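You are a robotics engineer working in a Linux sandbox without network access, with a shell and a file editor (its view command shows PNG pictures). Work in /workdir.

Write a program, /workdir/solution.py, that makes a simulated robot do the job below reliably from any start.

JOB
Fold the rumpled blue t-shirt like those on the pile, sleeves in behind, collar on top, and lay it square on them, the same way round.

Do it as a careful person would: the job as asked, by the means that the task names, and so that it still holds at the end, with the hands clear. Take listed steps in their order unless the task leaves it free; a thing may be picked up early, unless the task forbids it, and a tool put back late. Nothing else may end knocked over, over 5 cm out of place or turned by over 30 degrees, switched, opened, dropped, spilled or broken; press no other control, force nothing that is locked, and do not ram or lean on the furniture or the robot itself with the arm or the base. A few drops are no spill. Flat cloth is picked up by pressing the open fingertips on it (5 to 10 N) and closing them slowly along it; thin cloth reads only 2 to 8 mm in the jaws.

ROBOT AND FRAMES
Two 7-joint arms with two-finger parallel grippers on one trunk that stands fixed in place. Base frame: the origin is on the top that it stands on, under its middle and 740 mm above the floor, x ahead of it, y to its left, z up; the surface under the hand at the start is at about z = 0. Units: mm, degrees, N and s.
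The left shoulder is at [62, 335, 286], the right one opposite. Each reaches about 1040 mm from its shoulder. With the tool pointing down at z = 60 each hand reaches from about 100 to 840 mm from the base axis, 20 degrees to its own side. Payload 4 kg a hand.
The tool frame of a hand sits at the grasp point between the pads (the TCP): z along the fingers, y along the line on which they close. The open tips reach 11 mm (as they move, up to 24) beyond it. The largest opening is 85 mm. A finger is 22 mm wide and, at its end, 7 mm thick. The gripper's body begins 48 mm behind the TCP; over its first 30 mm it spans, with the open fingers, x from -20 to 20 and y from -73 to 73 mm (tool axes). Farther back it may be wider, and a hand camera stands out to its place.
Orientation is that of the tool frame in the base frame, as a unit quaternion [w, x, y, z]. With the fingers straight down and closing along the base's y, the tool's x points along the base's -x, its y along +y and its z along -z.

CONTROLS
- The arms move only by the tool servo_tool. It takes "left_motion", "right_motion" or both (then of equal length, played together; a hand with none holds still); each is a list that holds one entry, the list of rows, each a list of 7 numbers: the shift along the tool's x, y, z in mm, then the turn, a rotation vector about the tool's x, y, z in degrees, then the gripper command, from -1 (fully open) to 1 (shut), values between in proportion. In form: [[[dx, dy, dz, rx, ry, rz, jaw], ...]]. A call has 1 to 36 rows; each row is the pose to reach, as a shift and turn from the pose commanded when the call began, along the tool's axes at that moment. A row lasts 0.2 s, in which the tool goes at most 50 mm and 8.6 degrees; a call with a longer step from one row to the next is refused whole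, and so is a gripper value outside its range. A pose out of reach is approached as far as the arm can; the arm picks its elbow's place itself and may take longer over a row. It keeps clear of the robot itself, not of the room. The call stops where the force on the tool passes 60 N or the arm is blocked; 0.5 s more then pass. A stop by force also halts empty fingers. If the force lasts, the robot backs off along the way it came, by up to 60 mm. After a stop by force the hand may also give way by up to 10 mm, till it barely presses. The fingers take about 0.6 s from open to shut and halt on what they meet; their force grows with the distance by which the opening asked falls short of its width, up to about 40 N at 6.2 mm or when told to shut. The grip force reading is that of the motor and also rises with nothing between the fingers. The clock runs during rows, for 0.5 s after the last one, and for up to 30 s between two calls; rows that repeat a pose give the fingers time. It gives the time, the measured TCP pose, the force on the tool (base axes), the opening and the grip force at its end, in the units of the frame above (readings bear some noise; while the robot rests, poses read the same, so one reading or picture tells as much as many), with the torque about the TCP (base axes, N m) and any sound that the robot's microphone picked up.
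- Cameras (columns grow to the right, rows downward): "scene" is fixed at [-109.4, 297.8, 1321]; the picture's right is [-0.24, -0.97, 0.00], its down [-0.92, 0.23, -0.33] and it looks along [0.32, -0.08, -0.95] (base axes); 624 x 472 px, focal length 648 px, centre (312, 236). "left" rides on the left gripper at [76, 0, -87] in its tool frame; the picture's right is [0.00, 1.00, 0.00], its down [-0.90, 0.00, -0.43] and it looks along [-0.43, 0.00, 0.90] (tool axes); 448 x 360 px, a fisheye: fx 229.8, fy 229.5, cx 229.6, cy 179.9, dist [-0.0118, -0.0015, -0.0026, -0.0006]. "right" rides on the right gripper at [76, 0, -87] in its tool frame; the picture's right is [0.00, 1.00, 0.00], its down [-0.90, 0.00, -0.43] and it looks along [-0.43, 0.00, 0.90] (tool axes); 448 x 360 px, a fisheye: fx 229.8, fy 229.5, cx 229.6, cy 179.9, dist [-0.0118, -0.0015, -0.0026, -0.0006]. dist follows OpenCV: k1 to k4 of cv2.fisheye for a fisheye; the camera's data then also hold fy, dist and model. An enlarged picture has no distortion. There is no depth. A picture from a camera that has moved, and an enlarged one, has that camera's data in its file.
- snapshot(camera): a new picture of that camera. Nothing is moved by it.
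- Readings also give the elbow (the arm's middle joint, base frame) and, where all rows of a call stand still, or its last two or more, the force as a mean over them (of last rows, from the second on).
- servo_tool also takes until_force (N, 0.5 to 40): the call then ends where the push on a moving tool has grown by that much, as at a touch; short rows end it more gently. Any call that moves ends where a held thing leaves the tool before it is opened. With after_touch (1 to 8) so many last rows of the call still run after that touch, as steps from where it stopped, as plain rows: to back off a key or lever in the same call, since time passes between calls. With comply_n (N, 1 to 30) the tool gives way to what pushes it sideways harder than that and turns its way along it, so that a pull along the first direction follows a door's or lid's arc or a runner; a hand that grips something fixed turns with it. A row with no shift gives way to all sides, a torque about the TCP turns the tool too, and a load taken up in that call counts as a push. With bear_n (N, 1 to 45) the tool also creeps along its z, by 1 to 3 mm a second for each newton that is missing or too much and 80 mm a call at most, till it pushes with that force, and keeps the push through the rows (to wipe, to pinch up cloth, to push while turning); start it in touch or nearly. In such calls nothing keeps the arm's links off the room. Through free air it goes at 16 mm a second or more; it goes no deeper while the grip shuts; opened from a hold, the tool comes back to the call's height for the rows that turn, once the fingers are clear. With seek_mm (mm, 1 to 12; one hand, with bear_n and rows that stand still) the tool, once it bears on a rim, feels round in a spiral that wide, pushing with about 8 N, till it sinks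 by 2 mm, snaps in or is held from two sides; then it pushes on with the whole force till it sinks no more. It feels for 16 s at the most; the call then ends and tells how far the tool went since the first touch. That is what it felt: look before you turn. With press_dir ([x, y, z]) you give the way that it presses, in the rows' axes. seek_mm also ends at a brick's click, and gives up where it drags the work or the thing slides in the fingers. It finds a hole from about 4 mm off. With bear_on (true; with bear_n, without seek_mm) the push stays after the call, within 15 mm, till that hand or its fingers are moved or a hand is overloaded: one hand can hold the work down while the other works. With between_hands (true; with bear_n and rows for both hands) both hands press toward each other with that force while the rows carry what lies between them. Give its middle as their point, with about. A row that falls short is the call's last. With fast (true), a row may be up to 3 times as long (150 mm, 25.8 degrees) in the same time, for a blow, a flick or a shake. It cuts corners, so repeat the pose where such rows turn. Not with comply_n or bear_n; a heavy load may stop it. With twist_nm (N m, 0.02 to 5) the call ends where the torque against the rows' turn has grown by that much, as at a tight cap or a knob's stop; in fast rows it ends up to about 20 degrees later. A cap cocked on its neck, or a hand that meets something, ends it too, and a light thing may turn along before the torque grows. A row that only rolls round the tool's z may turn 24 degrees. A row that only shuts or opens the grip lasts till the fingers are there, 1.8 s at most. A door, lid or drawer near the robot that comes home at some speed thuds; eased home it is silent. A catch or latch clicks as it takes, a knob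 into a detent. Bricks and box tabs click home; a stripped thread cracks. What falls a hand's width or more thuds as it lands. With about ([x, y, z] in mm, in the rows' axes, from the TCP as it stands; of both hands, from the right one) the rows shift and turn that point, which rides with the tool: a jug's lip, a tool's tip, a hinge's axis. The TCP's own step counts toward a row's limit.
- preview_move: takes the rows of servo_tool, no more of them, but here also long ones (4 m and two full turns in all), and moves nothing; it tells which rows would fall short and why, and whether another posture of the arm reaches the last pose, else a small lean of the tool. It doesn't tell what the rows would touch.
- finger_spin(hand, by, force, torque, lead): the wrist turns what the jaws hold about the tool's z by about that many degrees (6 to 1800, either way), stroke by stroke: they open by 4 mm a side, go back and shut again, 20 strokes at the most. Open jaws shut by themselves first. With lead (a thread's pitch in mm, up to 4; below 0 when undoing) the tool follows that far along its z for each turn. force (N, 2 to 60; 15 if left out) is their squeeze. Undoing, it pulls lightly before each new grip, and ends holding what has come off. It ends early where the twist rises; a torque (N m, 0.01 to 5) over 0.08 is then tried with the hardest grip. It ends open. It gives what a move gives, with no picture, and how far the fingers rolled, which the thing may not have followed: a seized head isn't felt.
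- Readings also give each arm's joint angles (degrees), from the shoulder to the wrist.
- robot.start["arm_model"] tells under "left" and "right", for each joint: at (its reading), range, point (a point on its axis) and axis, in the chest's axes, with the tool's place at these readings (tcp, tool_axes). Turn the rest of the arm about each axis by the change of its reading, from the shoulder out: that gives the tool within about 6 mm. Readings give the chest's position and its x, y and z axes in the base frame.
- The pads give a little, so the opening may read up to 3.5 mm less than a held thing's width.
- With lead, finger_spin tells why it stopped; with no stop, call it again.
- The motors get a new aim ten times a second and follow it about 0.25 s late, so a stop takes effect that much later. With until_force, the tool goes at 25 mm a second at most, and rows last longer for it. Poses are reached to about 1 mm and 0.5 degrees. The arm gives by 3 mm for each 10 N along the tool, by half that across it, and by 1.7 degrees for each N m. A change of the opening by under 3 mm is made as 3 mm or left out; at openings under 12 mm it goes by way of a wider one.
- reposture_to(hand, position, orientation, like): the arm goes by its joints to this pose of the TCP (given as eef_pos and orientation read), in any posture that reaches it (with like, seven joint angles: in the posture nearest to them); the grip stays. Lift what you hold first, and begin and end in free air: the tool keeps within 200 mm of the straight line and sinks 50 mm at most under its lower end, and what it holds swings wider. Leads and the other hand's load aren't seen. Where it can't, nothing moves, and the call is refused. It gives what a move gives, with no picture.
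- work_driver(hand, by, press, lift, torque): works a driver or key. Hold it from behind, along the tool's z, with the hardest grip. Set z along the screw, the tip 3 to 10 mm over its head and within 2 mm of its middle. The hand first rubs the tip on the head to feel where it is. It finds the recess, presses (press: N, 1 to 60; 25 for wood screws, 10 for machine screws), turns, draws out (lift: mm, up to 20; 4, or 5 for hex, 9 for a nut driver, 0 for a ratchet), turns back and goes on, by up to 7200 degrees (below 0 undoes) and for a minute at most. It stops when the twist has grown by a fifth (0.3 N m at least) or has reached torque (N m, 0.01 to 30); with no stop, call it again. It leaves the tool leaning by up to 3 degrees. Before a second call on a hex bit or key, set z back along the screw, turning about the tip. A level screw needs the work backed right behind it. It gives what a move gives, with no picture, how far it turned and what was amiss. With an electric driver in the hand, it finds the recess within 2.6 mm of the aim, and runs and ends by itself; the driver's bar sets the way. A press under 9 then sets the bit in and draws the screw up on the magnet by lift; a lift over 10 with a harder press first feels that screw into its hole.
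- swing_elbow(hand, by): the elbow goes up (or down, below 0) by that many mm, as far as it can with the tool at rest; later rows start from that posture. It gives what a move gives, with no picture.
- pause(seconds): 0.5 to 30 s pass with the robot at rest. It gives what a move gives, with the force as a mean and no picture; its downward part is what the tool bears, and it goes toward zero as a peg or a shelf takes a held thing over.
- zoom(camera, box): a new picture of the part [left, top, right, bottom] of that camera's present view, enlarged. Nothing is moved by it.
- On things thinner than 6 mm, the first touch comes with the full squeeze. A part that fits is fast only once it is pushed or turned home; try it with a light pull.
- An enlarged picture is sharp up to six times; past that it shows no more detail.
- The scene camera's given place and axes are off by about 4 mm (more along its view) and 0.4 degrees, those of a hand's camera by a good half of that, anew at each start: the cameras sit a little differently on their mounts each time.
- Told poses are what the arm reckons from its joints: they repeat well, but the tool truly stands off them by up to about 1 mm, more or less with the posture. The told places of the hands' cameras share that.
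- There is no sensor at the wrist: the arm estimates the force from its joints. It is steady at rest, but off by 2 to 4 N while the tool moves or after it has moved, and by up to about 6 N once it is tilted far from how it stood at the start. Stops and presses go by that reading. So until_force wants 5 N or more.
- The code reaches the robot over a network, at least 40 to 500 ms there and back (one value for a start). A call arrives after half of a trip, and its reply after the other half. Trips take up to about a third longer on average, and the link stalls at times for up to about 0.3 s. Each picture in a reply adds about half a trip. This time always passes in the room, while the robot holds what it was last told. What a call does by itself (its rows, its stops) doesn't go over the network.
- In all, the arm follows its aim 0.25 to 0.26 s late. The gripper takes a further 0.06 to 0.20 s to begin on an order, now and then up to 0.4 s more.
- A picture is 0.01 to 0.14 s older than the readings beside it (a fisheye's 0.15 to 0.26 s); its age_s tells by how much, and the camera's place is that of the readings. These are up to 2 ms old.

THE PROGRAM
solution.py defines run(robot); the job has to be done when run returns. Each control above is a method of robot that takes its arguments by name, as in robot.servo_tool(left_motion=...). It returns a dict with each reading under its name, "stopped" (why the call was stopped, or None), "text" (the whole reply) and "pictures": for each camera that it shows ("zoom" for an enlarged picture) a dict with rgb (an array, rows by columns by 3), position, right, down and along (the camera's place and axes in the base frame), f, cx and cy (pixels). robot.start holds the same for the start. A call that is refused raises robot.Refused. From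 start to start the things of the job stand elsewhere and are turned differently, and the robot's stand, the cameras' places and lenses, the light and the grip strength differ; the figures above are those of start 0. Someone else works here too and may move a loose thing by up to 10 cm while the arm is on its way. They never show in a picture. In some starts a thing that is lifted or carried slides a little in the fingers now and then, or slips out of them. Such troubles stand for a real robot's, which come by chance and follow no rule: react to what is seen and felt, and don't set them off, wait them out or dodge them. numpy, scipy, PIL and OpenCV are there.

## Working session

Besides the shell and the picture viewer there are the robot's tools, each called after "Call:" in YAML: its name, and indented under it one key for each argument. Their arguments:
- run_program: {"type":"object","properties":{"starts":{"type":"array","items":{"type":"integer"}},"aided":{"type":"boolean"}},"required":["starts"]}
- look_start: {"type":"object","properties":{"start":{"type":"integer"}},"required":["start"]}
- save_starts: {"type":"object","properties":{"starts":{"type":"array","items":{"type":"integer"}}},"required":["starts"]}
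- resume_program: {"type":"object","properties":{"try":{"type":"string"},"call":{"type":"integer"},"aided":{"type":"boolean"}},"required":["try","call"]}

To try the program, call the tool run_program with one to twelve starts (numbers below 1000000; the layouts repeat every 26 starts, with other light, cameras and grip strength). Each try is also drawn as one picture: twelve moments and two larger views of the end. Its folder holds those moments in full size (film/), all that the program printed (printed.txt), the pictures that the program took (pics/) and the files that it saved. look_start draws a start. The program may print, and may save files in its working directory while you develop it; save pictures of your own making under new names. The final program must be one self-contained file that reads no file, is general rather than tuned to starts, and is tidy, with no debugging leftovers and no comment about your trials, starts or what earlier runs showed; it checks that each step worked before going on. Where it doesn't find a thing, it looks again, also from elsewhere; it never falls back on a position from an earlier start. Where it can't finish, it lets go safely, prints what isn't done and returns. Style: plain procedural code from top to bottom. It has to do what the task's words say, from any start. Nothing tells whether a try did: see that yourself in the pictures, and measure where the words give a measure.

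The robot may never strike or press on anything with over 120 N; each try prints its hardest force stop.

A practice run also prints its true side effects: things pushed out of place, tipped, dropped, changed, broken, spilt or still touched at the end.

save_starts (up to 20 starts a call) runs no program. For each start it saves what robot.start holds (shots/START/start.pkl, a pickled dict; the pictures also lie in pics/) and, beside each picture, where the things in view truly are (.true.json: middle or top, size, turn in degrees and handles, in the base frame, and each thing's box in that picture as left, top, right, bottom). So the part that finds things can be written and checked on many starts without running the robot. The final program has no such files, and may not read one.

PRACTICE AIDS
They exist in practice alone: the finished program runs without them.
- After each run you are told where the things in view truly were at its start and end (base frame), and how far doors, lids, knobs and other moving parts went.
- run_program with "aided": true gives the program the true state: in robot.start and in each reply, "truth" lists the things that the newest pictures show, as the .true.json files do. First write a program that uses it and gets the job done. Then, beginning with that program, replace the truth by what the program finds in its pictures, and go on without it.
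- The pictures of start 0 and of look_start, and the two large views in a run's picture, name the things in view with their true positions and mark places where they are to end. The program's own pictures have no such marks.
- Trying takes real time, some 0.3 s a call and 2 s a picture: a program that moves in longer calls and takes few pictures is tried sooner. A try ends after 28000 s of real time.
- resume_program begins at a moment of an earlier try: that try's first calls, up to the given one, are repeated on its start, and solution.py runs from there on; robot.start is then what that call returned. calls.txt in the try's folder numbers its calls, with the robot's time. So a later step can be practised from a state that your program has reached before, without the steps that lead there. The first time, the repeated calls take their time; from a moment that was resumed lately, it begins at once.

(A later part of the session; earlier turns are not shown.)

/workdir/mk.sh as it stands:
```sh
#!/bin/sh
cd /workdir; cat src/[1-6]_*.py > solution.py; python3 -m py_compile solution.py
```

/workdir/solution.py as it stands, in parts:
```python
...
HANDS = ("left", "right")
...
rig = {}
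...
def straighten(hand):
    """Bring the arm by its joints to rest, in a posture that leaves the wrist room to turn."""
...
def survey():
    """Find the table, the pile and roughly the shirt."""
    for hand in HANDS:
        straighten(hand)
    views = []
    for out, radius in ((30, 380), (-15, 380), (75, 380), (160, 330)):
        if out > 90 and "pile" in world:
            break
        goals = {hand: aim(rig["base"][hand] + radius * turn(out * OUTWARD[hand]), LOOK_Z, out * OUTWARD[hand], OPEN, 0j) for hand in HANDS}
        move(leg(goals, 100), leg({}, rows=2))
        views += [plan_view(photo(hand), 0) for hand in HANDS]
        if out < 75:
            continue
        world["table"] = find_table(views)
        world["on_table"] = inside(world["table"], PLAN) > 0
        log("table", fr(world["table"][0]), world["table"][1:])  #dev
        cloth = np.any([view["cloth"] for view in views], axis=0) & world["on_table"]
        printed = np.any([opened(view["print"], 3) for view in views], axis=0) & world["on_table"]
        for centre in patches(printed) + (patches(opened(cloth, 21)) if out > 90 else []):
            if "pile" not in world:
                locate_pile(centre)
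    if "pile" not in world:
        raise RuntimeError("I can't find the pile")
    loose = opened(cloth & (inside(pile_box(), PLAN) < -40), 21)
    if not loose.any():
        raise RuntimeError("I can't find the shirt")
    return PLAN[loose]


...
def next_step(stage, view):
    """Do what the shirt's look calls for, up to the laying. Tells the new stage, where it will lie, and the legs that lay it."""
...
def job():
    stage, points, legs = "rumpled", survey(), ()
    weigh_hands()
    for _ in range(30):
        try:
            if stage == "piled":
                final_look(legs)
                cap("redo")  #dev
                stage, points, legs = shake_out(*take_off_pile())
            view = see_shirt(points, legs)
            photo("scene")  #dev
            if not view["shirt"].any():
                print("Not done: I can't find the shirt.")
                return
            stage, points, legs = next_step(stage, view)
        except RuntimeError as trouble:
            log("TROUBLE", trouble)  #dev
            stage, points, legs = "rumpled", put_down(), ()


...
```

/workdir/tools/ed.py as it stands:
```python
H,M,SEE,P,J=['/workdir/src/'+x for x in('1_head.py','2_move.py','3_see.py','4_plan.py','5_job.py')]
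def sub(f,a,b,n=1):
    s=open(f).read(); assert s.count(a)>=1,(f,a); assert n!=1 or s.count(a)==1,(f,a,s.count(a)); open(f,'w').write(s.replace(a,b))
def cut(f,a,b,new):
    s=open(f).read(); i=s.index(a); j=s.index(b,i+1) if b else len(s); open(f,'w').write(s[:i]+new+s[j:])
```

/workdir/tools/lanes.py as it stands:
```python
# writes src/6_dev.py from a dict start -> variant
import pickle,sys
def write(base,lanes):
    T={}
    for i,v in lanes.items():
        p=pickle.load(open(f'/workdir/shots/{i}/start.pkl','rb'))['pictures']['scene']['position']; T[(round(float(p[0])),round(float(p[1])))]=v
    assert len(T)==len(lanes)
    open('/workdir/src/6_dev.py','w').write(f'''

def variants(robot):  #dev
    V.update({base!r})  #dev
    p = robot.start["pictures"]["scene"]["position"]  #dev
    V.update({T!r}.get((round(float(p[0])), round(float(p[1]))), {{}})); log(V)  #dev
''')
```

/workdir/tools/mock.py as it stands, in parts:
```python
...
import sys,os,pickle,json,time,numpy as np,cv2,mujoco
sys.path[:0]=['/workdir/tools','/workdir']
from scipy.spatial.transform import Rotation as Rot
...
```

```bash
cd /workdir; python3 - <<'E'
import sys; sys.path[:0]=['/workdir/tools']
from ed import *
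sub(J,'''            stage, points, legs = next_step(stage, view)
''','''            for hand in HANDS:
                if abs(rig["reading"][hand + "_joint angles"][2]) > 20:
                    straighten(hand)
            stage, points, legs = next_step(stage, view)
''')
from lanes import write
write(dict(tol=28,skew=7,reach1=110,reach=100,cap_again=2700,cap_flat=3400,cap_prep=2500,cap_l1=3900,cap_redo=2600),
 {1:{},7:dict(far=165),8:dict(far=185),12:dict(taut2=0),13:dict(hemgrip=35),16:dict(taut2=0,taut1=0,far=185),6:{},20:dict(hemgrip=35,far=165),18:dict(step2=22),2:dict(far=185,hemgrip=35),17:{},10:dict(taut2=0,far=165,step2=22)})
E
./mk.sh; cp solution.py /tmp/sol_real.py; sed -i 's/cap_redo.: 2600/cap_redo'"'"': 30/; s/.tol.: 28/"tol": 70/' solution.py; OMP_NUM_THREADS=1 IDEAL=1 timeout 500 python3 tools/mock.py 10 20; grep -h -A8 Traceback /tmp/mock/{10,20}/log.txt | grep Error; grep -v "^  [0-9]" /tmp/mock/10/log.txt | cut -c1-170 | grep -A22 "^final" | head -40; cp /tmp/sol_real.py solution.py
```

```text
10 t=319.5 real=48 along 42 -13 across 16 99 spread 2 flat 2 L1 2 L2 1 trouble 0 {'off table': -100, 'mast right': 83, 'overstretch': 37}
20 t=702.2 real=111 along -27 -47 across 23 56 spread 5 flat 4 L1 4 L2 2 trouble 0 {'off table': -100}
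    if time.time() - rig["t0"] > V.get("cap_" + name, 1e9): raise TimeoutError("CAP")  #dev
    if time.time() - rig["t0"] > V.get("cap_" + name, 1e9): raise TimeoutError("CAP")  #dev
final None
Traceback (most recent call last):
  File "/workdir/solution.py", line 1169, in run
    job()
    ~~~^^
  File "/workdir/solution.py", line 1145, in job
    cap("redo")  #dev
    ~~~^^^^^^^^
  File "/workdir/solution.py", line 1127, in cap
    if time.time() - rig["t0"] > V.get("cap_" + name, 1e9): raise TimeoutError("CAP")  #dev
                                                            ^^^^^^^^^^^^^^^^^^^^^^^^^
TimeoutError: CAP
```

Call:
run_program:
  starts: [1,7,8,12,13,16,6,20,18,2,17,10]

```text
start 1: the program ran to its end; ended at 155 s after 57 calls; force stops 0; side effects: none; picture: runs/011_start1/film.png
truly, at the start (base frame, mm): blue t-shirt middle [164.0, -104.0, 45.0], its own corners (two of the hem, then the upper outer ends) [[157.0, -114.0, 55.0], [246.0, -130.0, 1.0], [178.0, -126.0, 1.0], [216.0, 11.0, 1.0]], the middle of its top edge [184.0, -71.0, 4.0], 13% lying open; folded blue t-shirt middle [498.0, -450.0, 29.0], turned -28.0 degrees; folded blue t-shirt middle [500.0, -436.0, 9.0], turned -30.0 degrees
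truly, at the end (base frame, mm): blue t-shirt middle [414.0, 13.0, 4.0], its own corners (two of the hem, then the upper outer ends) [[628.0, -150.0, 2.0], [211.0, 75.0, 1.0], [156.0, 24.0, 10.0], [605.0, -228.0, 6.0]], the middle of its top edge [285.0, -175.0, 2.0], 56% lying open; blank steel bracket middle [516.0, 587.0, 168.0], turned 147.0 degrees; sanding stone middle [622.0, 438.0, 177.0], turned 140.0 degrees; cardboard sheet middle [624.0, 680.0, 162.0], turned 135.0 degrees; felt dauber middle [693.0, 608.0, 201.0], turned 135.0 degrees; folded blue t-shirt middle [498.0, -450.0, 29.0], turned -28.0 degrees; folded blue t-shirt middle [500.0, -436.0, 9.0], turned -30.0 degrees
EXC                                                         ^^^^^^^^^^^^^^^^^^^^^^^^^
TimeoutError: CAP

start 7: the program ran to its end; ended at 151 s after 57 calls; force stops 2, the hardest at 89 N; side effects: bench cardboard is still touched; picture: runs/011_start7/film.png
truly, at the start (base frame, mm): blue t-shirt middle [191.0, -79.0, 45.0], its own corners (two of the hem, then the upper outer ends) [[182.0, -86.0, 55.0], [261.0, -130.0, 2.0], [197.0, -105.0, 1.0], [277.0, 13.0, 1.0]], the middle of its top edge [221.0, -54.0, 4.0], 13% lying open; folded blue t-shirt middle [493.0, -412.0, 29.0], turned -56.0 degrees; folded blue t-shirt middle [503.0, -399.0, 9.0], turned -58.0 degrees
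truly, at the end (base frame, mm): blue t-shirt middle [403.0, 52.0, 2.0], its own corners (two of the hem, then the upper outer ends) [[589.0, -104.0, 2.0], [188.0, 107.0, 2.0], [165.0, 84.0, 1.0], [616.0, -174.0, 10.0]], the middle of its top edge [290.0, -143.0, 2.0], 56% lying open; sanding stone middle [622.0, 438.0, 177.0], turned 140.0 degrees; blank steel bracket middle [516.0, 587.0, 168.0], turned 147.0 degrees
EXC ts limit at 89 N (the readings are from after the stop); the commanded pose is now the measured one

start 8: the program ran to its end; ended at 193 s after 68 calls; force stops 2, the hardest at 87 N; side effects: bench cardboard is still touched; picture: runs/011_start8/film.png
truly, at the start (base frame, mm): blue t-shirt middle [213.0, -97.0, 45.0], its own corners (two of the hem, then the upper outer ends) [[205.0, -105.0, 55.0], [289.0, -138.0, 1.0], [223.0, -122.0, 1.0], [286.0, 6.0, 1.0]], the middle of its top edge [239.0, -68.0, 4.0], 13% lying open; folded blue t-shirt middle [462.0, -513.0, 29.0], turned -43.0 degrees; folded blue t-shirt middle [470.0, -497.0, 9.0], turned -46.0 degrees
truly, at the end (base frame, mm): blue t-shirt middle [310.0, -8.0, 7.0], its own corners (two of the hem, then the upper outer ends) [[102.0, -190.0, 2.0], [377.0, -362.0, 4.0], [611.0, 42.0, -74.0], [122.0, 93.0, 11.0]], the middle of its top edge [360.0, 294.0, -1.0], 70% lying open; sanding stone middle [622.0, 438.0, 177.0], turned 140.0 degrees; blank steel bracket middle [516.0, 587.0, 168.0], turned 147.0 degrees
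EXC ts limit at 71 N (the readings are from after the stop); the commanded pose is now the measured one

start 12: the program ran to its end; ended at 124 s after 53 calls; force stops 0; side effects: crew shirt on the floor; picture: runs/011_start12/film.png
truly, at the start (base frame, mm): blue t-shirt middle [211.0, -77.0, 45.0], its own corners (two of the hem, then the upper outer ends) [[208.0, -89.0, 55.0], [298.0, -81.0, 2.0], [231.0, -96.0, 1.0], [232.0, 47.0, 1.0]], the middle of its top edge [222.0, -40.0, 4.0], 13% lying open; folded blue t-shirt middle [506.0, -375.0, 29.0], turned -50.0 degrees; folded blue t-shirt middle [520.0, -366.0, 9.0], turned -53.0 degrees
truly, at the end (base frame, mm): folded blue t-shirt middle [506.0, -375.0, 29.0], turned -50.0 degrees
Not done: I can't find the shirt.

start 13: the program ran to its end; ended at 182 s after 57 calls; force stops 0; side effects: none; picture: runs/011_start13/film.png
truly, at the start (base frame, mm): blue t-shirt middle [140.0, -100.0, 45.0], its own corners (two of the hem, then the upper outer ends) [[130.0, -107.0, 55.0], [208.0, -153.0, 1.0], [145.0, -126.0, 1.0], [228.0, -11.0, 1.0]], the middle of its top edge [170.0, -76.0, 4.0], 13% lying open; folded blue t-shirt middle [506.0, -367.0, 29.0], turned -51.0 degrees; folded blue t-shirt middle [519.0, -357.0, 9.0], turned -53.0 degrees
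truly, at the end (base frame, mm): blue t-shirt middle [362.0, -29.0, 0.0], its own corners (two of the hem, then the upper outer ends) [[66.0, -47.0, 2.0], [457.0, 199.0, -25.0], [553.0, 122.0, -133.0], [102.0, -85.0, 22.0]], the middle of its top edge [269.0, 137.0, 2.0], 48% lying open; blank steel bracket middle [481.0, 622.0, 168.0], turned 147.0 degrees; sanding stone middle [587.0, 474.0, 177.0], turned 140.0 degrees; cardboard sheet middle [588.0, 716.0, 162.0], turned 135.0 degrees; folded blue t-shirt middle [506.0, -367.0, 29.0], turned -51.0 degrees
EXC                                                         ^^^^^^^^^^^^^^^^^^^^^^^^^
TimeoutError: CAP

start 16: the program ran to its end; ended at 176 s after 60 calls; force stops 0; side effects: none; picture: runs/011_start16/film.png
truly, at the start (base frame, mm): blue t-shirt middle [122.0, -142.0, 45.0], its own corners (two of the hem, then the upper outer ends) [[114.0, -152.0, 55.0], [200.0, -178.0, 2.0], [133.0, -167.0, 1.0], [187.0, -35.0, 1.0]], the middle of its top edge [146.0, -112.0, 4.0], 13% lying open; folded blue t-shirt middle [502.0, -415.0, 29.0], turned -45.0 degrees; folded blue t-shirt middle [512.0, -400.0, 9.0], turned -48.0 degrees
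truly, at the end (base frame, mm): blue t-shirt middle [368.0, -53.0, 7.0], its own corners (two of the hem, then the upper outer ends) [[82.0, -78.0, 7.0], [484.0, 166.0, -12.0], [462.0, 89.0, 18.0], [111.0, -107.0, 12.0]], the middle of its top edge [279.0, 122.0, 2.0], 48% lying open; blank steel bracket middle [516.0, 587.0, 168.0], turned 147.0 degrees; sanding stone middle [622.0, 438.0, 177.0], turned 140.0 degrees; cardboard sheet middle [624.0, 680.0, 162.0], turned 135.0 degrees; felt dauber middle [693.0, 608.0, 201.0], turned 135.0 degrees; folded blue t-shirt middle [502.0, -415.0, 29.0], turned -45.0 degrees; folded blue t-shirt middle [512.0, -400.0, 9.0], turned -48.0 degrees
EXC                                                         ^^^^^^^^^^^^^^^^^^^^^^^^^
TimeoutError: CAP

start 6: the program ran to its end; ended at 180 s after 62 calls; force stops 1, the hardest at 60 N; side effects: none; picture: runs/011_start6/film.png
truly, at the start (base frame, mm): blue t-shirt middle [136.0, -112.0, 45.0], its own corners (two of the hem, then the upper outer ends) [[129.0, -122.0, 55.0], [218.0, -139.0, 1.0], [150.0, -135.0, 1.0], [190.0, 2.0, 1.0]], the middle of its top edge [156.0, -79.0, 4.0], 13% lying open; folded blue t-shirt middle [441.0, -369.0, 29.0], turned -33.0 degrees; folded blue t-shirt middle [441.0, -350.0, 9.0], turned -35.0 degrees
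truly, at the end (base frame, mm): blue t-shirt middle [374.0, 0.0, 8.0], its own corners (two of the hem, then the upper outer ends) [[592.0, -109.0, 2.0], [264.0, -30.0, 6.0], [151.0, -46.0, 1.0], [543.0, -163.0, 10.0]], the middle of its top edge [271.0, -197.0, 2.0], 43% lying open; blank steel bracket middle [446.0, 587.0, 168.0], turned 147.0 degrees; sanding stone middle [552.0, 438.0, 177.0], turned 140.0 degrees; cardboard sheet middle [553.0, 680.0, 162.0], turned 135.0 degrees; folded blue t-shirt middle [441.0, -369.0, 29.0], turned -33.0 degrees; folded blue t-shirt middle [441.0, -350.0, 9.0], turned -35.0 degrees
EXC                                                         ^^^^^^^^^^^^^^^^^^^^^^^^^
TimeoutError: CAP

start 20: the program ran to its end; ended at 188 s after 67 calls; force stops 0; side effects: none; picture: runs/011_start20/film.png
truly, at the start (base frame, mm): blue t-shirt middle [132.0, -112.0, 45.0], its own corners (two of the hem, then the upper outer ends) [[124.0, -121.0, 55.0], [211.0, -145.0, 2.0], [144.0, -136.0, 1.0], [194.0, -3.0, 1.0]], the middle of its top edge [155.0, -81.0, 4.0], 13% lying open; folded blue t-shirt middle [467.0, -420.0, 29.0], turned -31.0 degrees; folded blue t-shirt middle [468.0, -403.0, 9.0], turned -33.0 degrees
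truly, at the end (base frame, mm): blue t-shirt middle [379.0, -190.0, 15.0], its own corners (two of the hem, then the upper outer ends) [[790.0, -271.0, 2.0], [509.0, 85.0, -94.0], [90.0, 38.0, 12.0], [438.0, -515.0, 43.0]], the middle of its top edge [290.0, -237.0, 2.0], 69% lying open; blank steel bracket middle [445.0, 587.0, 168.0], turned 147.0 degrees; sanding stone middle [552.0, 438.0, 177.0], turned 140.0 degrees; felt dauber middle [622.0, 608.0, 201.0], turned 135.0 degrees; cardboard sheet middle [553.0, 680.0, 162.0], turned 135.0 degrees; folded blue t-shirt middle [467.0, -420.0, 29.0], turned -31.0 degrees; layout dye pad middle [700.0, 530.0, 176.0], turned -165.0 degrees; folded blue t-shirt middle [468.0, -403.0, 9.0], turned -33.0 degrees
EXC                                                         ^^^^^^^^^^^^^^^^^^^^^^^^^
TimeoutError: CAP

start 18: the program ran to its end; ended at 140 s after 55 calls; force stops 2, the hardest at 69 N; side effects: none; picture: runs/011_start18/film.png
truly, at the start (base frame, mm): blue t-shirt middle [192.0, -131.0, 45.0], its own corners (two of the hem, then the upper outer ends) [[182.0, -138.0, 55.0], [256.0, -190.0, 1.0], [196.0, -158.0, 1.0], [288.0, -49.0, 1.0]], the middle of its top edge [225.0, -110.0, 4.0], 13% lying open; folded blue t-shirt middle [467.0, -438.0, 29.0], turned -28.0 degrees; folded blue t-shirt middle [469.0, -424.0, 9.0], turned -30.0 degrees
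truly, at the end (base frame, mm): blue t-shirt middle [367.0, 297.0, 106.0], its own corners (two of the hem, then the upper outer ends) [[186.0, -49.0, 6.0], [467.0, 184.0, 0.0], [401.0, 509.0, 177.0], [555.0, 119.0, 124.0]], the middle of its top edge [486.0, 464.0, 176.0], 39% lying open; sanding stone middle [622.0, 438.0, 177.0], turned 140.0 degrees; folded blue t-shirt middle [467.0, -438.0, 29.0], turned -28.0 degrees; blank steel bracket middle [516.0, 587.0, 168.0], turned 147.0 degrees; folded blue t-shirt middle [469.0, -424.0, 9.0], turned -30.0 degrees
EXC pped in row 4 (left hand): the held thing left the tool; the commanded pose is now the measured one

start 2: the program ran to its end; ended at 204 s after 76 calls; force stops 0; side effects: none; picture: runs/011_start2/film.png
truly, at the start (base frame, mm): blue t-shirt middle [332.0, -387.0, 45.0], its own corners (two of the hem, then the upper outer ends) [[344.0, -389.0, 55.0], [320.0, -302.0, 2.0], [347.0, -365.0, 1.0], [207.0, -390.0, 1.0]], the middle of its top edge [294.0, -384.0, 4.0], 13% lying open; folded blue t-shirt middle [383.0, 169.0, 29.0], turned 104.0 degrees; folded blue t-shirt middle [371.0, 158.0, 9.0], turned 101.0 degrees
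truly, at the end (base frame, mm): blue t-shirt middle [419.0, 167.0, 49.0], its own corners (two of the hem, then the upper outer ends) [[312.0, 109.0, 41.0], [265.0, 224.0, 46.0], [356.0, 127.0, 48.0], [384.0, 130.0, 40.0]], the middle of its top edge [234.0, 118.0, 41.0], 32% lying open; folded blue t-shirt middle [383.0, 169.0, 29.0], turned 104.0 degrees; folded blue t-shirt middle [371.0, 158.0, 9.0], turned 101.0 degrees
EXC                                                         ^^^^^^^^^^^^^^^^^^^^^^^^^
TimeoutError: CAP

start 17: the program ran to its end; ended at 203 s after 74 calls; force stops 0; side effects: none; picture: runs/011_start17/film.png
truly, at the start (base frame, mm): blue t-shirt middle [392.0, -363.0, 45.0], its own corners (two of the hem, then the upper outer ends) [[404.0, -360.0, 55.0], [346.0, -291.0, 1.0], [396.0, -337.0, 1.0], [279.0, -418.0, 1.0]], the middle of its top edge [356.0, -376.0, 4.0], 13% lying open; folded blue t-shirt middle [370.0, 181.0, 29.0], turned 101.0 degrees; folded blue t-shirt middle [357.0, 167.0, 9.0], turned 99.0 degrees
truly, at the end (base frame, mm): blue t-shirt middle [394.0, 177.0, 50.0], its own corners (two of the hem, then the upper outer ends) [[274.0, 107.0, 41.0], [262.0, 204.0, 44.0], [329.0, 129.0, 56.0], [361.0, 142.0, 40.0]], the middle of its top edge [201.0, 144.0, 41.0], 31% lying open; folded blue t-shirt middle [370.0, 181.0, 29.0], turned 101.0 degrees; folded blue t-shirt middle [357.0, 167.0, 9.0], turned 99.0 degrees
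EXC                                                         ^^^^^^^^^^^^^^^^^^^^^^^^^
TimeoutError: CAP

start 10: the program ran to its end; ended at 184 s after 75 calls; force stops 0; side effects: none; picture: runs/011_start10/film.png
truly, at the start (base frame, mm): blue t-shirt middle [349.0, -368.0, 45.0], its own corners (two of the hem, then the upper outer ends) [[361.0, -369.0, 55.0], [334.0, -283.0, 2.0], [362.0, -345.0, 1.0], [223.0, -375.0, 1.0]], the middle of its top edge [310.0, -365.0, 4.0], 13% lying open; folded blue t-shirt middle [379.0, 175.0, 29.0], turned 98.0 degrees; folded blue t-shirt middle [365.0, 160.0, 9.0], turned 95.0 degrees
truly, at the end (base frame, mm): blue t-shirt middle [403.0, 180.0, 51.0], its own corners (two of the hem, then the upper outer ends) [[278.0, 169.0, 41.0], [239.0, 249.0, 41.0], [356.0, 139.0, 60.0], [345.0, 163.0, 40.0]], the middle of its top edge [220.0, 157.0, 41.0], 29% lying open; folded blue t-shirt middle [379.0, 175.0, 29.0], turned 98.0 degrees; folded blue t-shirt middle [365.0, 160.0, 9.0], turned 95.0 degrees
EXC                                                         ^^^^^^^^^^^^^^^^^^^^^^^^^
TimeoutError: CAP
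```

```bash
cd /workdir; python3 tools/fin.py 011 2 17 10; for i in 2 17 10; do echo == $i; grep -v "^  " runs/011_start$i/log.txt | grep -E "^(\{|final|lengths|side fold|length fold|waist|taut|lay flat|ends|TROUBLE|expected|tip)" | cut -c1-170; tail -12 runs/011_start$i/log.txt | grep real | tail -1 | cut -c1-30; done
```

```text
== 2
{'tol': 28, 'skew': 7, 'reach1': 110, 'reach': 100, 'cap_again': 2700, 'cap_flat': 3400, 'cap_prep': 2500, 'cap_l1': 3900, 'cap_redo': 2600, 'far': 185, 'hemgrip': 35}
tip [328,-162] hang 467
tip [373,-310] hang 780
taut 818 from 670, grips 2
lay flat [444,-177]@56.8 down [[572,-368],[220,-121]] [[-92,219],[-92,-219]] to [80,-344]@173.0 cost 263
taut 485 from 430, grips 438
expected flat [80,-344]@173.0 None ('[0,-16]', np.float64(-0.9))
waist [242,206] cost 0
length fold [82,-328]@172.1 349 [[398,-593],[452,-194]] [[0,219],[0,-183]] to [324,-30]@115.0 cost 515
taut 441 from 409, grips 402
expected doubled [324,-30]@115.0 None ('[16,10]', np.float64(-0.2))
ends [363,362,361,360,359,358,357,356,355,354,353,355,354,356,357,357,356,357,358,358]
lengths 358 skew -0.8 [241,238]
side fold [308,-19]@114.4 -1 left cost 97 [[484,-46],[583,-264]] to [216,127]@-165.7 [[273,295],[505,354]]
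taut 246 from 236, grips 239
final ('[-19,14]', np.float64(1.3))
== 17
{'tol': 28, 'skew': 7, 'reach1': 110, 'reach': 100, 'cap_again': 2700, 'cap_flat': 3400, 'cap_prep': 2500, 'cap_l1': 3900, 'cap_redo': 2600}
tip [298,-160] hang 456
tip [336,-335] hang 793
taut 833 from 682, grips 2
lay flat [403,-149]@57.3 down [[537,-342],[175,-98]] [[-92,219],[-92,-219]] to [80,-344]@173.0 cost 214
taut 491 from 433, grips 439
expected flat [80,-344]@173.0 ('[-8,1]', np.float64(-4.4)) ('[-9,2]', np.float64(-0.3))
waist [231,230] cost 0
length fold [88,-347]@170.6 349 [[399,-608],[466,-199]] [[0,208],[0,-207]] to [320,-20]@115.0 cost 390
taut 453 from 418, grips 415
expected doubled [320,-20]@115.0 ('[15,20]', np.float64(0.8)) ('[11,12]', np.float64(2.4))
ends [368,367,368,366,368,366,367,365,367,365,364,364,365,364,362,361,359,360,359,360]
lengths 364 skew -1.4 [231,246]
side fold [300,-15]@115.9 -1 left cost 59 [[476,-37],[584,-258]] to [193,146]@-169.0 [[260,311],[501,357]]
taut 254 from 247, grips 246
final ('[-9,0]', np.float64(1.0))
== 10
{'tol': 28, 'skew': 7, 'reach1': 110, 'reach': 100, 'cap_again': 2700, 'cap_flat': 3400, 'cap_prep': 2500, 'cap_l1': 3900, 'cap_redo': 2600, 'taut2': 0, 'far': 165, 'step
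tip [408,-152] hang 479
tip [299,-267] hang 748
taut 753 from 638, grips 2
lay flat [442,-125]@56.7 down [[573,-320],[302,-81]] [[-92,217],[-47,-139]] to [106,-304]@179.0 cost 183
taut 408 from 366, grips 359
expected flat [106,-304]@179.0 None ('[6,13]', np.float64(1.6))
waist [236,222] cost 0
length fold [100,-317]@-179.4 349 [[451,-526],[446,-114]] [[0,213],[0,-199]] to [320,-26]@115.0 cost 343
taut 448 from 413, grips 412
expected doubled [320,-26]@115.0 None ('[5,-8]', np.float64(-1.8))
ends [352,352,352,351,351,351,353,350,352,352,351,352,353,353,355,355,354,354,356,357]
lengths 352 skew 0.6 [245,242]
side fold [325,-17]@113.5 -1 left cost 50 [[493,-29],[594,-261]] to [211,153]@-171.7 [[266,312],[517,348]]
taut 248 from 248, grips 253
final ('[-13,6]', np.float64(-1.6))
```

View /workdir/view/a.png

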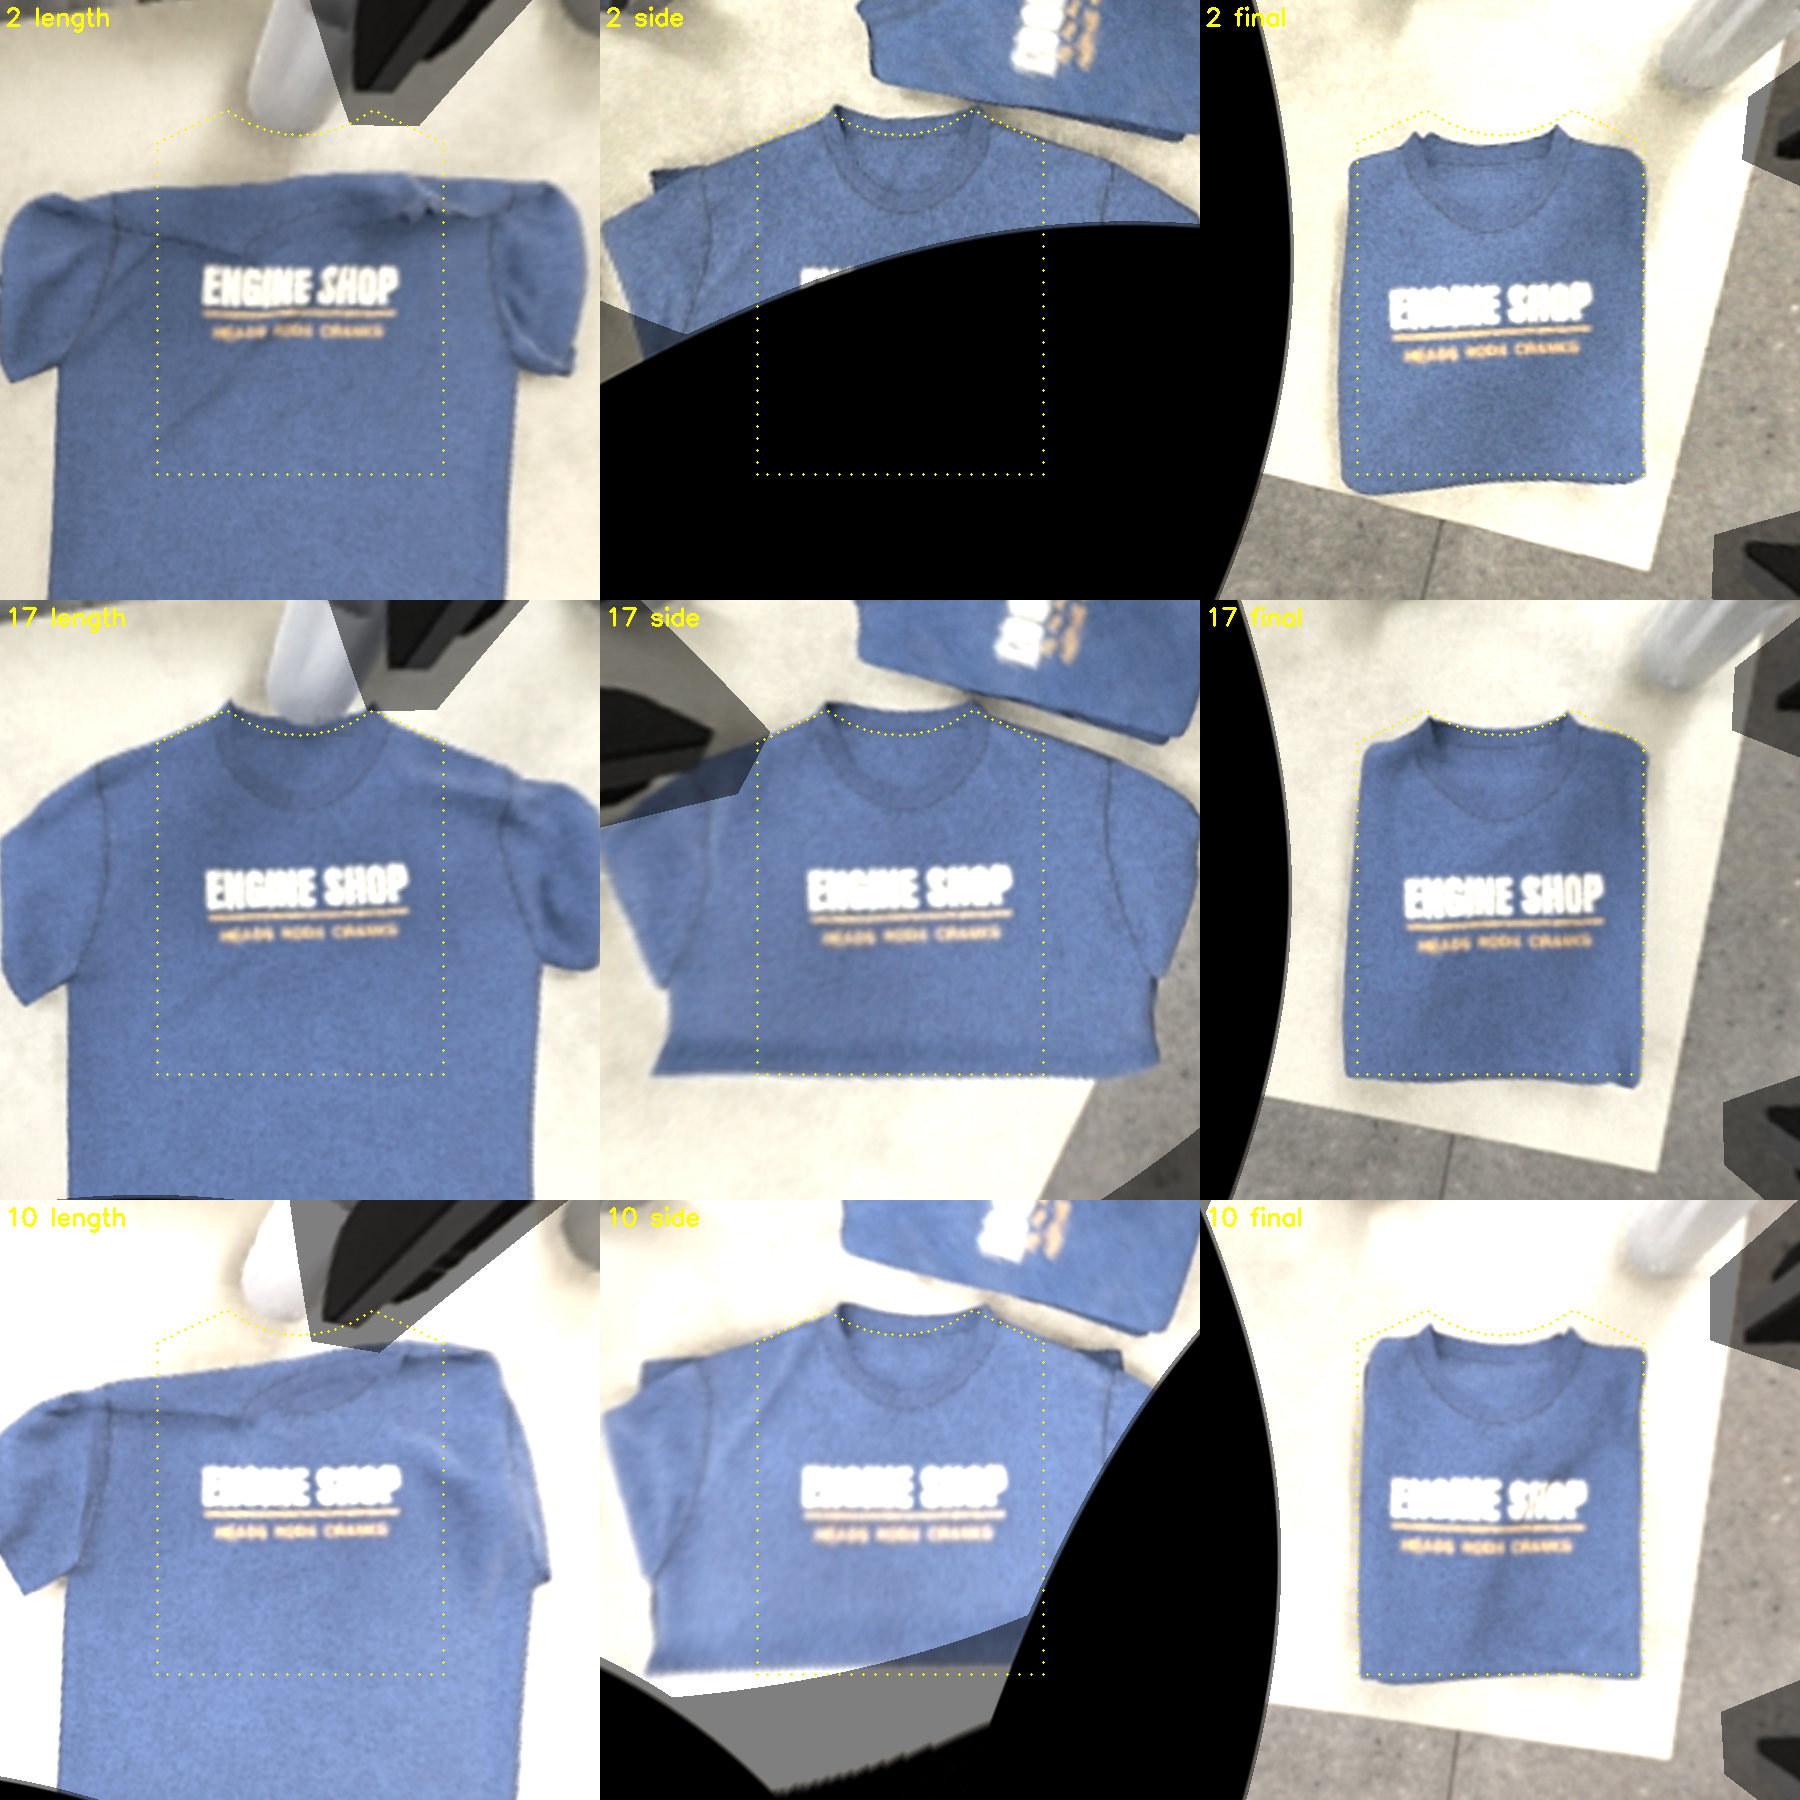

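```bash
cd /workdir; for i in 1 7 8 12 13 16 6 20 18; do echo == $i; grep -E "^(heap|corner|spread|final|lengths|side fold|length fold|waist|taut|lay flat|TROUBLE|expected|tip|shoulders|PILE|REFUSED)|force|left the|reach" runs/011_start$i/log.txt | grep -v "as much as" | cut -c1-190; grep real runs/011_start$i/log.txt | tail -1 | cut -c1-30; done
```

```text
== 1
{'tol': 28, 'skew': 7, 'reach1': 110, 'reach': 100, 'cap_again': 2700, 'cap_flat': 3400, 'cap_prep': 2500, 'cap_l1': 3900, 'cap_redo': 2600}
heap right [174,-99]
tip [165,-99] hang 417
tip [286,-128] hang 772
spread left [278,-224]@-148.5 -1 cost 51
taut 778 from 661, grips 2
shoulders cost 0
lay flat [345,98]@80.4 down [[547,-22],[157,72]] [[-92,218],[-66,-181]] to [138,-162]@-148.5 cost 115
taut 449 from 398, grips 401
expected flat [138,-162]@-148.5 None ('[7,8]', np.float64(7.7))
waist [246,183] cost 0
length fold [136,-173]@-140.8 400 [[587,-92],[345,204]] [[0,223],[0,-159]] to [284,-156]@-119.5 cost 50
taut 418 from 383, grips 382
expected opened [284,-156]@-119.5 None ('[22,27]', np.float64(1.3))
  57 t 154.5 real 2729  l[354,
== 7
{'tol': 28, 'skew': 7, 'reach1': 110, 'reach': 100, 'cap_again': 2700, 'cap_flat': 3400, 'cap_prep': 2500, 'cap_l1': 3900, 'cap_redo': 2600, 'far': 165}
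PILE MOVED
heap right [197,-79]
tip [218,-83] hang 376
tip [230,-22] hang 722
spread left [286,-256]@-145.5 -1 cost 41
taut 766 from 613, grips 2
shoulders cost 0
lay flat [268,25]@76.3 down [[489,-80],[101,-22]] [[-92,218],[-60,-167]] to [198,-194]@-139.0 cost 110
taut 448 from 383, grips 387
expected flat [198,-194]@-139.0 None ('[5,19]', np.float64(1.4))
waist [234,203] cost 0
length fold [207,-211]@-137.6 400 [[649,-102],[384,187]] [[0,217],[0,-175]] to [284,-126]@-118.0 cost 83
taut 425 from 390, grips 392
  55 t 146.5 real 2788 stopped in row 26 (left hand): the force on the tool passed its limit at 69 N (the readings are from after the stop); the commanded pose is now the measured one l[288,
   OFF left [-66,-209,-337] 59.2 ['stopped in row 26 (left hand): the force on the tool passed its limit at 69 N (the readings are from after the stop); the commanded pose is now the measure
   OFF right [215,419,-356] 28.2 ['stopped in row 26 (left hand): the force on the tool passed its limit at 69 N (the readings are from after the stop); the commanded pose is now the measure
TROUBLE stopped in row 26 (left hand): the force on the tool passed its limit at 69 N (the readings are from after the stop); the commanded pose is now the measured one
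  57 t 151.4 real 2806 stopped in row 4 (left hand): the force on the tool passed its limit at 89 N (the readings are from after the stop); the commanded pose is now the measured one l[288,2
   OFF left [0,-4,-137] 6.0 ['stopped in row 4 (left hand): the force on the tool passed its limit at 89 N (the readings are from after the stop); the commanded pose is now the measured one'
RuntimeError: stopped in row 26 (left hand): the force on the tool passed its limit at 69 N (the readings are from after the stop); the commanded pose is now the measured one
RuntimeError: stopped in row 4 (left hand): the force on the tool passed its limit at 89 N (the readings are from after the stop); the commanded pose is now the measured one
  57 t 151.4 real 2806 stopped
== 8
{'tol': 28, 'skew': 7, 'reach1': 110, 'reach': 100, 'cap_again': 2700, 'cap_flat': 3400, 'cap_prep': 2500, 'cap_l1': 3900, 'cap_redo': 2600, 'far': 185}
heap right [225,-98]
tip [119,-83] hang 434
tip [279,-105] hang 756
spread left [280,-244]@-146.5 -1 cost 33
taut 780 from 646, grips 2
shoulders cost 0
lay flat [417,100]@77.4 down [[617,-31],[182,69]] [[-92,220],[-92,-220]] to [128,-196]@-152.0 cost 81
taut 505 from 455, grips 440
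expected flat [128,-196]@-152.0 None None
corner left [328,-338]
tip [350,-124] hang 702
spread left [286,-252]@-145.0 -1 cost 31
taut 681 from 592, grips 2
shoulders cost 0
lay flat [432,71]@70.2 up [[628,-44],[257,61]] [[-92,-218],[-63,175]] to [516,214]@56.0 cost 184
taut 451 from 390, grips 394
  67 t 190.6 real 3020 stopped in row 28 (left hand): the force on the tool passed its limit at 87 N (the readings are from after the stop); the commanded pose is now the measured one l[306,
   OFF left [-254,-57,-337] 14.1 ['stopped in row 28 (left hand): the force on the tool passed its limit at 87 N (the readings are from after the stop); the commanded pose is now the measure
   OFF right [319,497,-312] 12.7 ['stopped in row 28 (left hand): the force on the tool passed its limit at 87 N (the readings are from after the stop); the commanded pose is now the measure
TROUBLE stopped in row 28 (left hand): the force on the tool passed its limit at 87 N (the readings are from after the stop); the commanded pose is now the measured one
  68 t 193.1 real 3028 stopped in row 4 (left hand): the force on the tool passed its limit at 71 N (the readings are from after the stop); the commanded pose is now the measured one l[302,2
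   OFF left [-4,-1,-135] 3.8 ['stopped in row 4 (left hand): the force on the tool passed its limit at 71 N (the readings are from after the stop); the commanded pose is now the measured one
RuntimeError: stopped in row 28 (left hand): the force on the tool passed its limit at 87 N (the readings are from after the stop); the commanded pose is now the measured one
RuntimeError: stopped in row 4 (left hand): the force on the tool passed its limit at 71 N (the readings are from after the stop); the commanded pose is now the measured one
  68 t 193.1 real 3028 stopped
== 12
{'tol': 28, 'skew': 7, 'reach1': 110, 'reach': 100, 'cap_again': 2700, 'cap_flat': 3400, 'cap_prep': 2500, 'cap_l1': 3900, 'cap_redo': 2600, 'taut2': 0}
heap right [212,-72]
tip [301,-55] hang 374
tip [331,-133] hang 776
spread left [276,-256]@-148.0 -1 cost 50
taut 783 from 663, grips 2
shoulders cost 0
lay flat [404,85]@75.4 down [[591,-54],[169,82]] [[-92,219],[-92,-219]] to [212,-198]@-137.0 cost 181
taut 496 from 445, grips 437
  44 t 111.7 real 2120 stopped in row 8 (left hand): the held thing left the tool; the commanded pose is now the measured one l[438,351,446] f[2,2,0] o0.0 J[22,10,32,72,-5,100,53] r[764,-18,
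   OFF left [83,-149,22] 74.0 ['stopped in row 8 (left hand): the held thing left the tool; the commanded pose is now the measured one']
   OFF right [330,378,17] 73.1 ['stopped in row 8 (left hand): the held thing left the tool; the commanded pose is now the measured one']
TROUBLE stopped in row 8 (left hand): the held thing left the tool; the commanded pose is now the measured one
  51 t 123.8 real 2262  l[348,
== 13
{'tol': 28, 'skew': 7, 'reach1': 110, 'reach': 100, 'cap_again': 2700, 'cap_flat': 3400, 'cap_prep': 2500, 'cap_l1': 3900, 'cap_redo': 2600, 'hemgrip': 35}
heap right [151,-103]
tip [178,21] hang 463
tip [250,-118] hang 789
spread left [274,-250]@-149.0 -1 cost 52
taut 804 from 674, grips 2
shoulders cost 0
lay flat [430,69]@76.3 down [[612,-78],[196,51]] [[-92,218],[-92,-218]] to [212,-198]@-137.0 cost 199
taut 482 from 436, grips 437
expected flat [212,-198]@-137.0 None ('[-9,1]', np.float64(-1.1))
waist [235,213] cost 0
length fold [219,-193]@-138.1 349 [[620,-117],[351,182]] [[0,212],[0,-190]] to [276,134]@122.5 cost 229
taut 437 from 402, grips 402
expected doubled [276,134]@122.5 ('[20,3]', np.float64(-3.7)) None
  57 t 181.7 real 2879  l[356,
== 16
{'tol': 28, 'skew': 7, 'reach1': 110, 'reach': 100, 'cap_again': 2700, 'cap_flat': 3400, 'cap_prep': 2500, 'cap_l1': 3900, 'cap_redo': 2600, 'taut2': 0, 'taut1': 0, 'far': 185}
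heap right [134,-138]
tip [112,-75] hang 448
tip [303,-132] hang 776
spread left [276,-242]@-147.0 -1 cost 51
taut 785 from 662, grips 2
shoulders cost 0
lay flat [428,85]@71.3 down [[610,-67],[191,78]] [[-92,220],[-92,-220]] to [178,-186]@-142.0 cost 125
taut 490 from 446, grips 439
expected flat [178,-186]@-142.0 None ('[-14,-20]', np.float64(0.2))
waist [241,210] cost 0
length fold [176,-162]@-141.8 349 [[585,-117],[335,201]] [[0,218],[0,-187]] to [294,104]@121.5 cost 166
taut 405 from 405, grips 405
expected doubled [294,104]@121.5 ('[32,0]', np.float64(0.4)) None
  60 t 176.4 real 2803  l[354,
== 6
{'tol': 28, 'skew': 7, 'reach1': 110, 'reach': 100, 'cap_again': 2700, 'cap_flat': 3400, 'cap_prep': 2500, 'cap_l1': 3900, 'cap_redo': 2600}
heap right [147,-108]
tip [183,-14] hang 426
tip [300,-131] hang 785
spread left [268,-292]@-151.5 -1 cost 38
taut 799 from 675, grips 2
shoulders cost 0
lay flat [425,44]@67.5 down [[594,-121],[188,58]] [[-92,219],[-92,-219]] to [142,-182]@-146.0 cost 631
taut 488 from 447, grips 439
expected flat [142,-182]@-146.0 None ('[2,14]', np.float64(3.8))
waist [231,201] cost 0
length fold [149,-195]@-142.2 400 [[595,-118],[436,87]] [[0,213],[0,-47]] to [284,-116]@-114.0 cost 266
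taut 302 from 267, grips 260
  55 t 162.8 real 2791 stopped in row 16 (left hand): the force on the tool passed its limit at 60 N (the readings are from after the stop); the commanded pose is now the measured one l[341,
   OFF left [-14,-324,-315] 55.1 ['stopped in row 16 (left hand): the force on the tool passed its limit at 60 N (the readings are from after the stop); the commanded pose is now the measure
   OFF right [223,450,-306] 15.0 ['stopped in row 16 (left hand): the force on the tool passed its limit at 60 N (the readings are from after the stop); the commanded pose is now the measure
TROUBLE stopped in row 16 (left hand): the force on the tool passed its limit at 60 N (the readings are from after the stop); the commanded pose is now the measured one
expected rumpled [284,-116]@-114.0 None ('[67,35]', np.float64(6.8))
  62 t 179.3 real 2873  l[354,
== 20
{'tol': 28, 'skew': 7, 'reach1': 110, 'reach': 100, 'cap_again': 2700, 'cap_flat': 3400, 'cap_prep': 2500, 'cap_l1': 3900, 'cap_redo': 2600, 'hemgrip': 35, 'far': 165}
heap right [143,-109]
tip [172,-20] hang 453
tip [320,-145] hang 770
spread left [280,-290]@-149.0 -1 cost 46
taut 812 from 660, grips 2
shoulders cost 0
lay flat [420,-5]@77.7 down [[605,-142],[194,-38]] [[-92,219],[-92,-219]] to [196,-254]@-134.5 cost 378
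taut 500 from 428, grips 438
expected flat [196,-254]@-134.5 None None
corner left [108,72]
tip [326,-76] hang 720
spread left [274,-284]@-149.0 -1 cost 44
taut 703 from 610, grips 2
  67 t 187.5 real 2948  l[354,
== 18
{'tol': 28, 'skew': 7, 'reach1': 110, 'reach': 100, 'cap_again': 2700, 'cap_flat': 3400, 'cap_prep': 2500, 'cap_l1': 3900, 'cap_redo': 2600, 'step2': 22}
heap right [198,-128]
tip [192,-25] hang 314
tip [145,5] hang 756
spread left [144,240]@167.0 -1 cost 0
taut 756 from 646, grips 2
  41 t 108.4 real 2164 stopped in row 20 (left hand): the force on the tool passed its limit at 69 N (the readings are from after the stop); the commanded pose is now the measured one l[349,
   OFF left [-5,89,-230] 15.8 ['stopped in row 20 (left hand): the force on the tool passed its limit at 69 N (the readings are from after the stop); the commanded pose is now the measured o
   OFF right [-359,-90,-260] 34.6 ['stopped in row 20 (left hand): the force on the tool passed its limit at 69 N (the readings are from after the stop); the commanded pose is now the measur
TROUBLE stopped in row 20 (left hand): the force on the tool passed its limit at 69 N (the readings are from after the stop); the commanded pose is now the measured one
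PILE MOVED
shoulders cost 123
corner left [555,155]
  54 t 133.8 real 2407 stopped in row 10 (left hand): the force on the tool passed its limit at 65 N (the readings are from after the stop); the commanded pose is now the measured one l[575,
   OFF left [20,12,118] 4.1 ['stopped in row 10 (left hand): the force on the tool passed its limit at 65 N (the readings are from after the stop); the commanded pose is now the measured one
TROUBLE stopped in row 10 (left hand): the force on the tool passed its limit at 65 N (the readings are from after the stop); the commanded pose is now the measured one
  55 t 140.3 real 2521 stopped in row 4 (left hand): the held thing left the tool; the commanded pose is now the measured one l[575,168,212] f[0,-2,2] o52.0 J[7,35,-20,77,15,67,20] r[355,-50
   OFF left [0,2,-12] 0.7 ['stopped in row 4 (left hand): the held thing left the tool; the commanded pose is now the measured one']
RuntimeError: stopped in row 10 (left hand): the force on the tool passed its limit at 65 N (the readings are from after the stop); the commanded pose is now the measured one
RuntimeError: stopped in row 4 (left hand): the held thing left the tool; the commanded pose is now the measured one
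  55 t 140.3 real 2521 stopped
```

```bash
cd /workdir; python3 tools/seq.py 011 1 7 8 12 13 16 6 20 18
```

```text
(no output)
```

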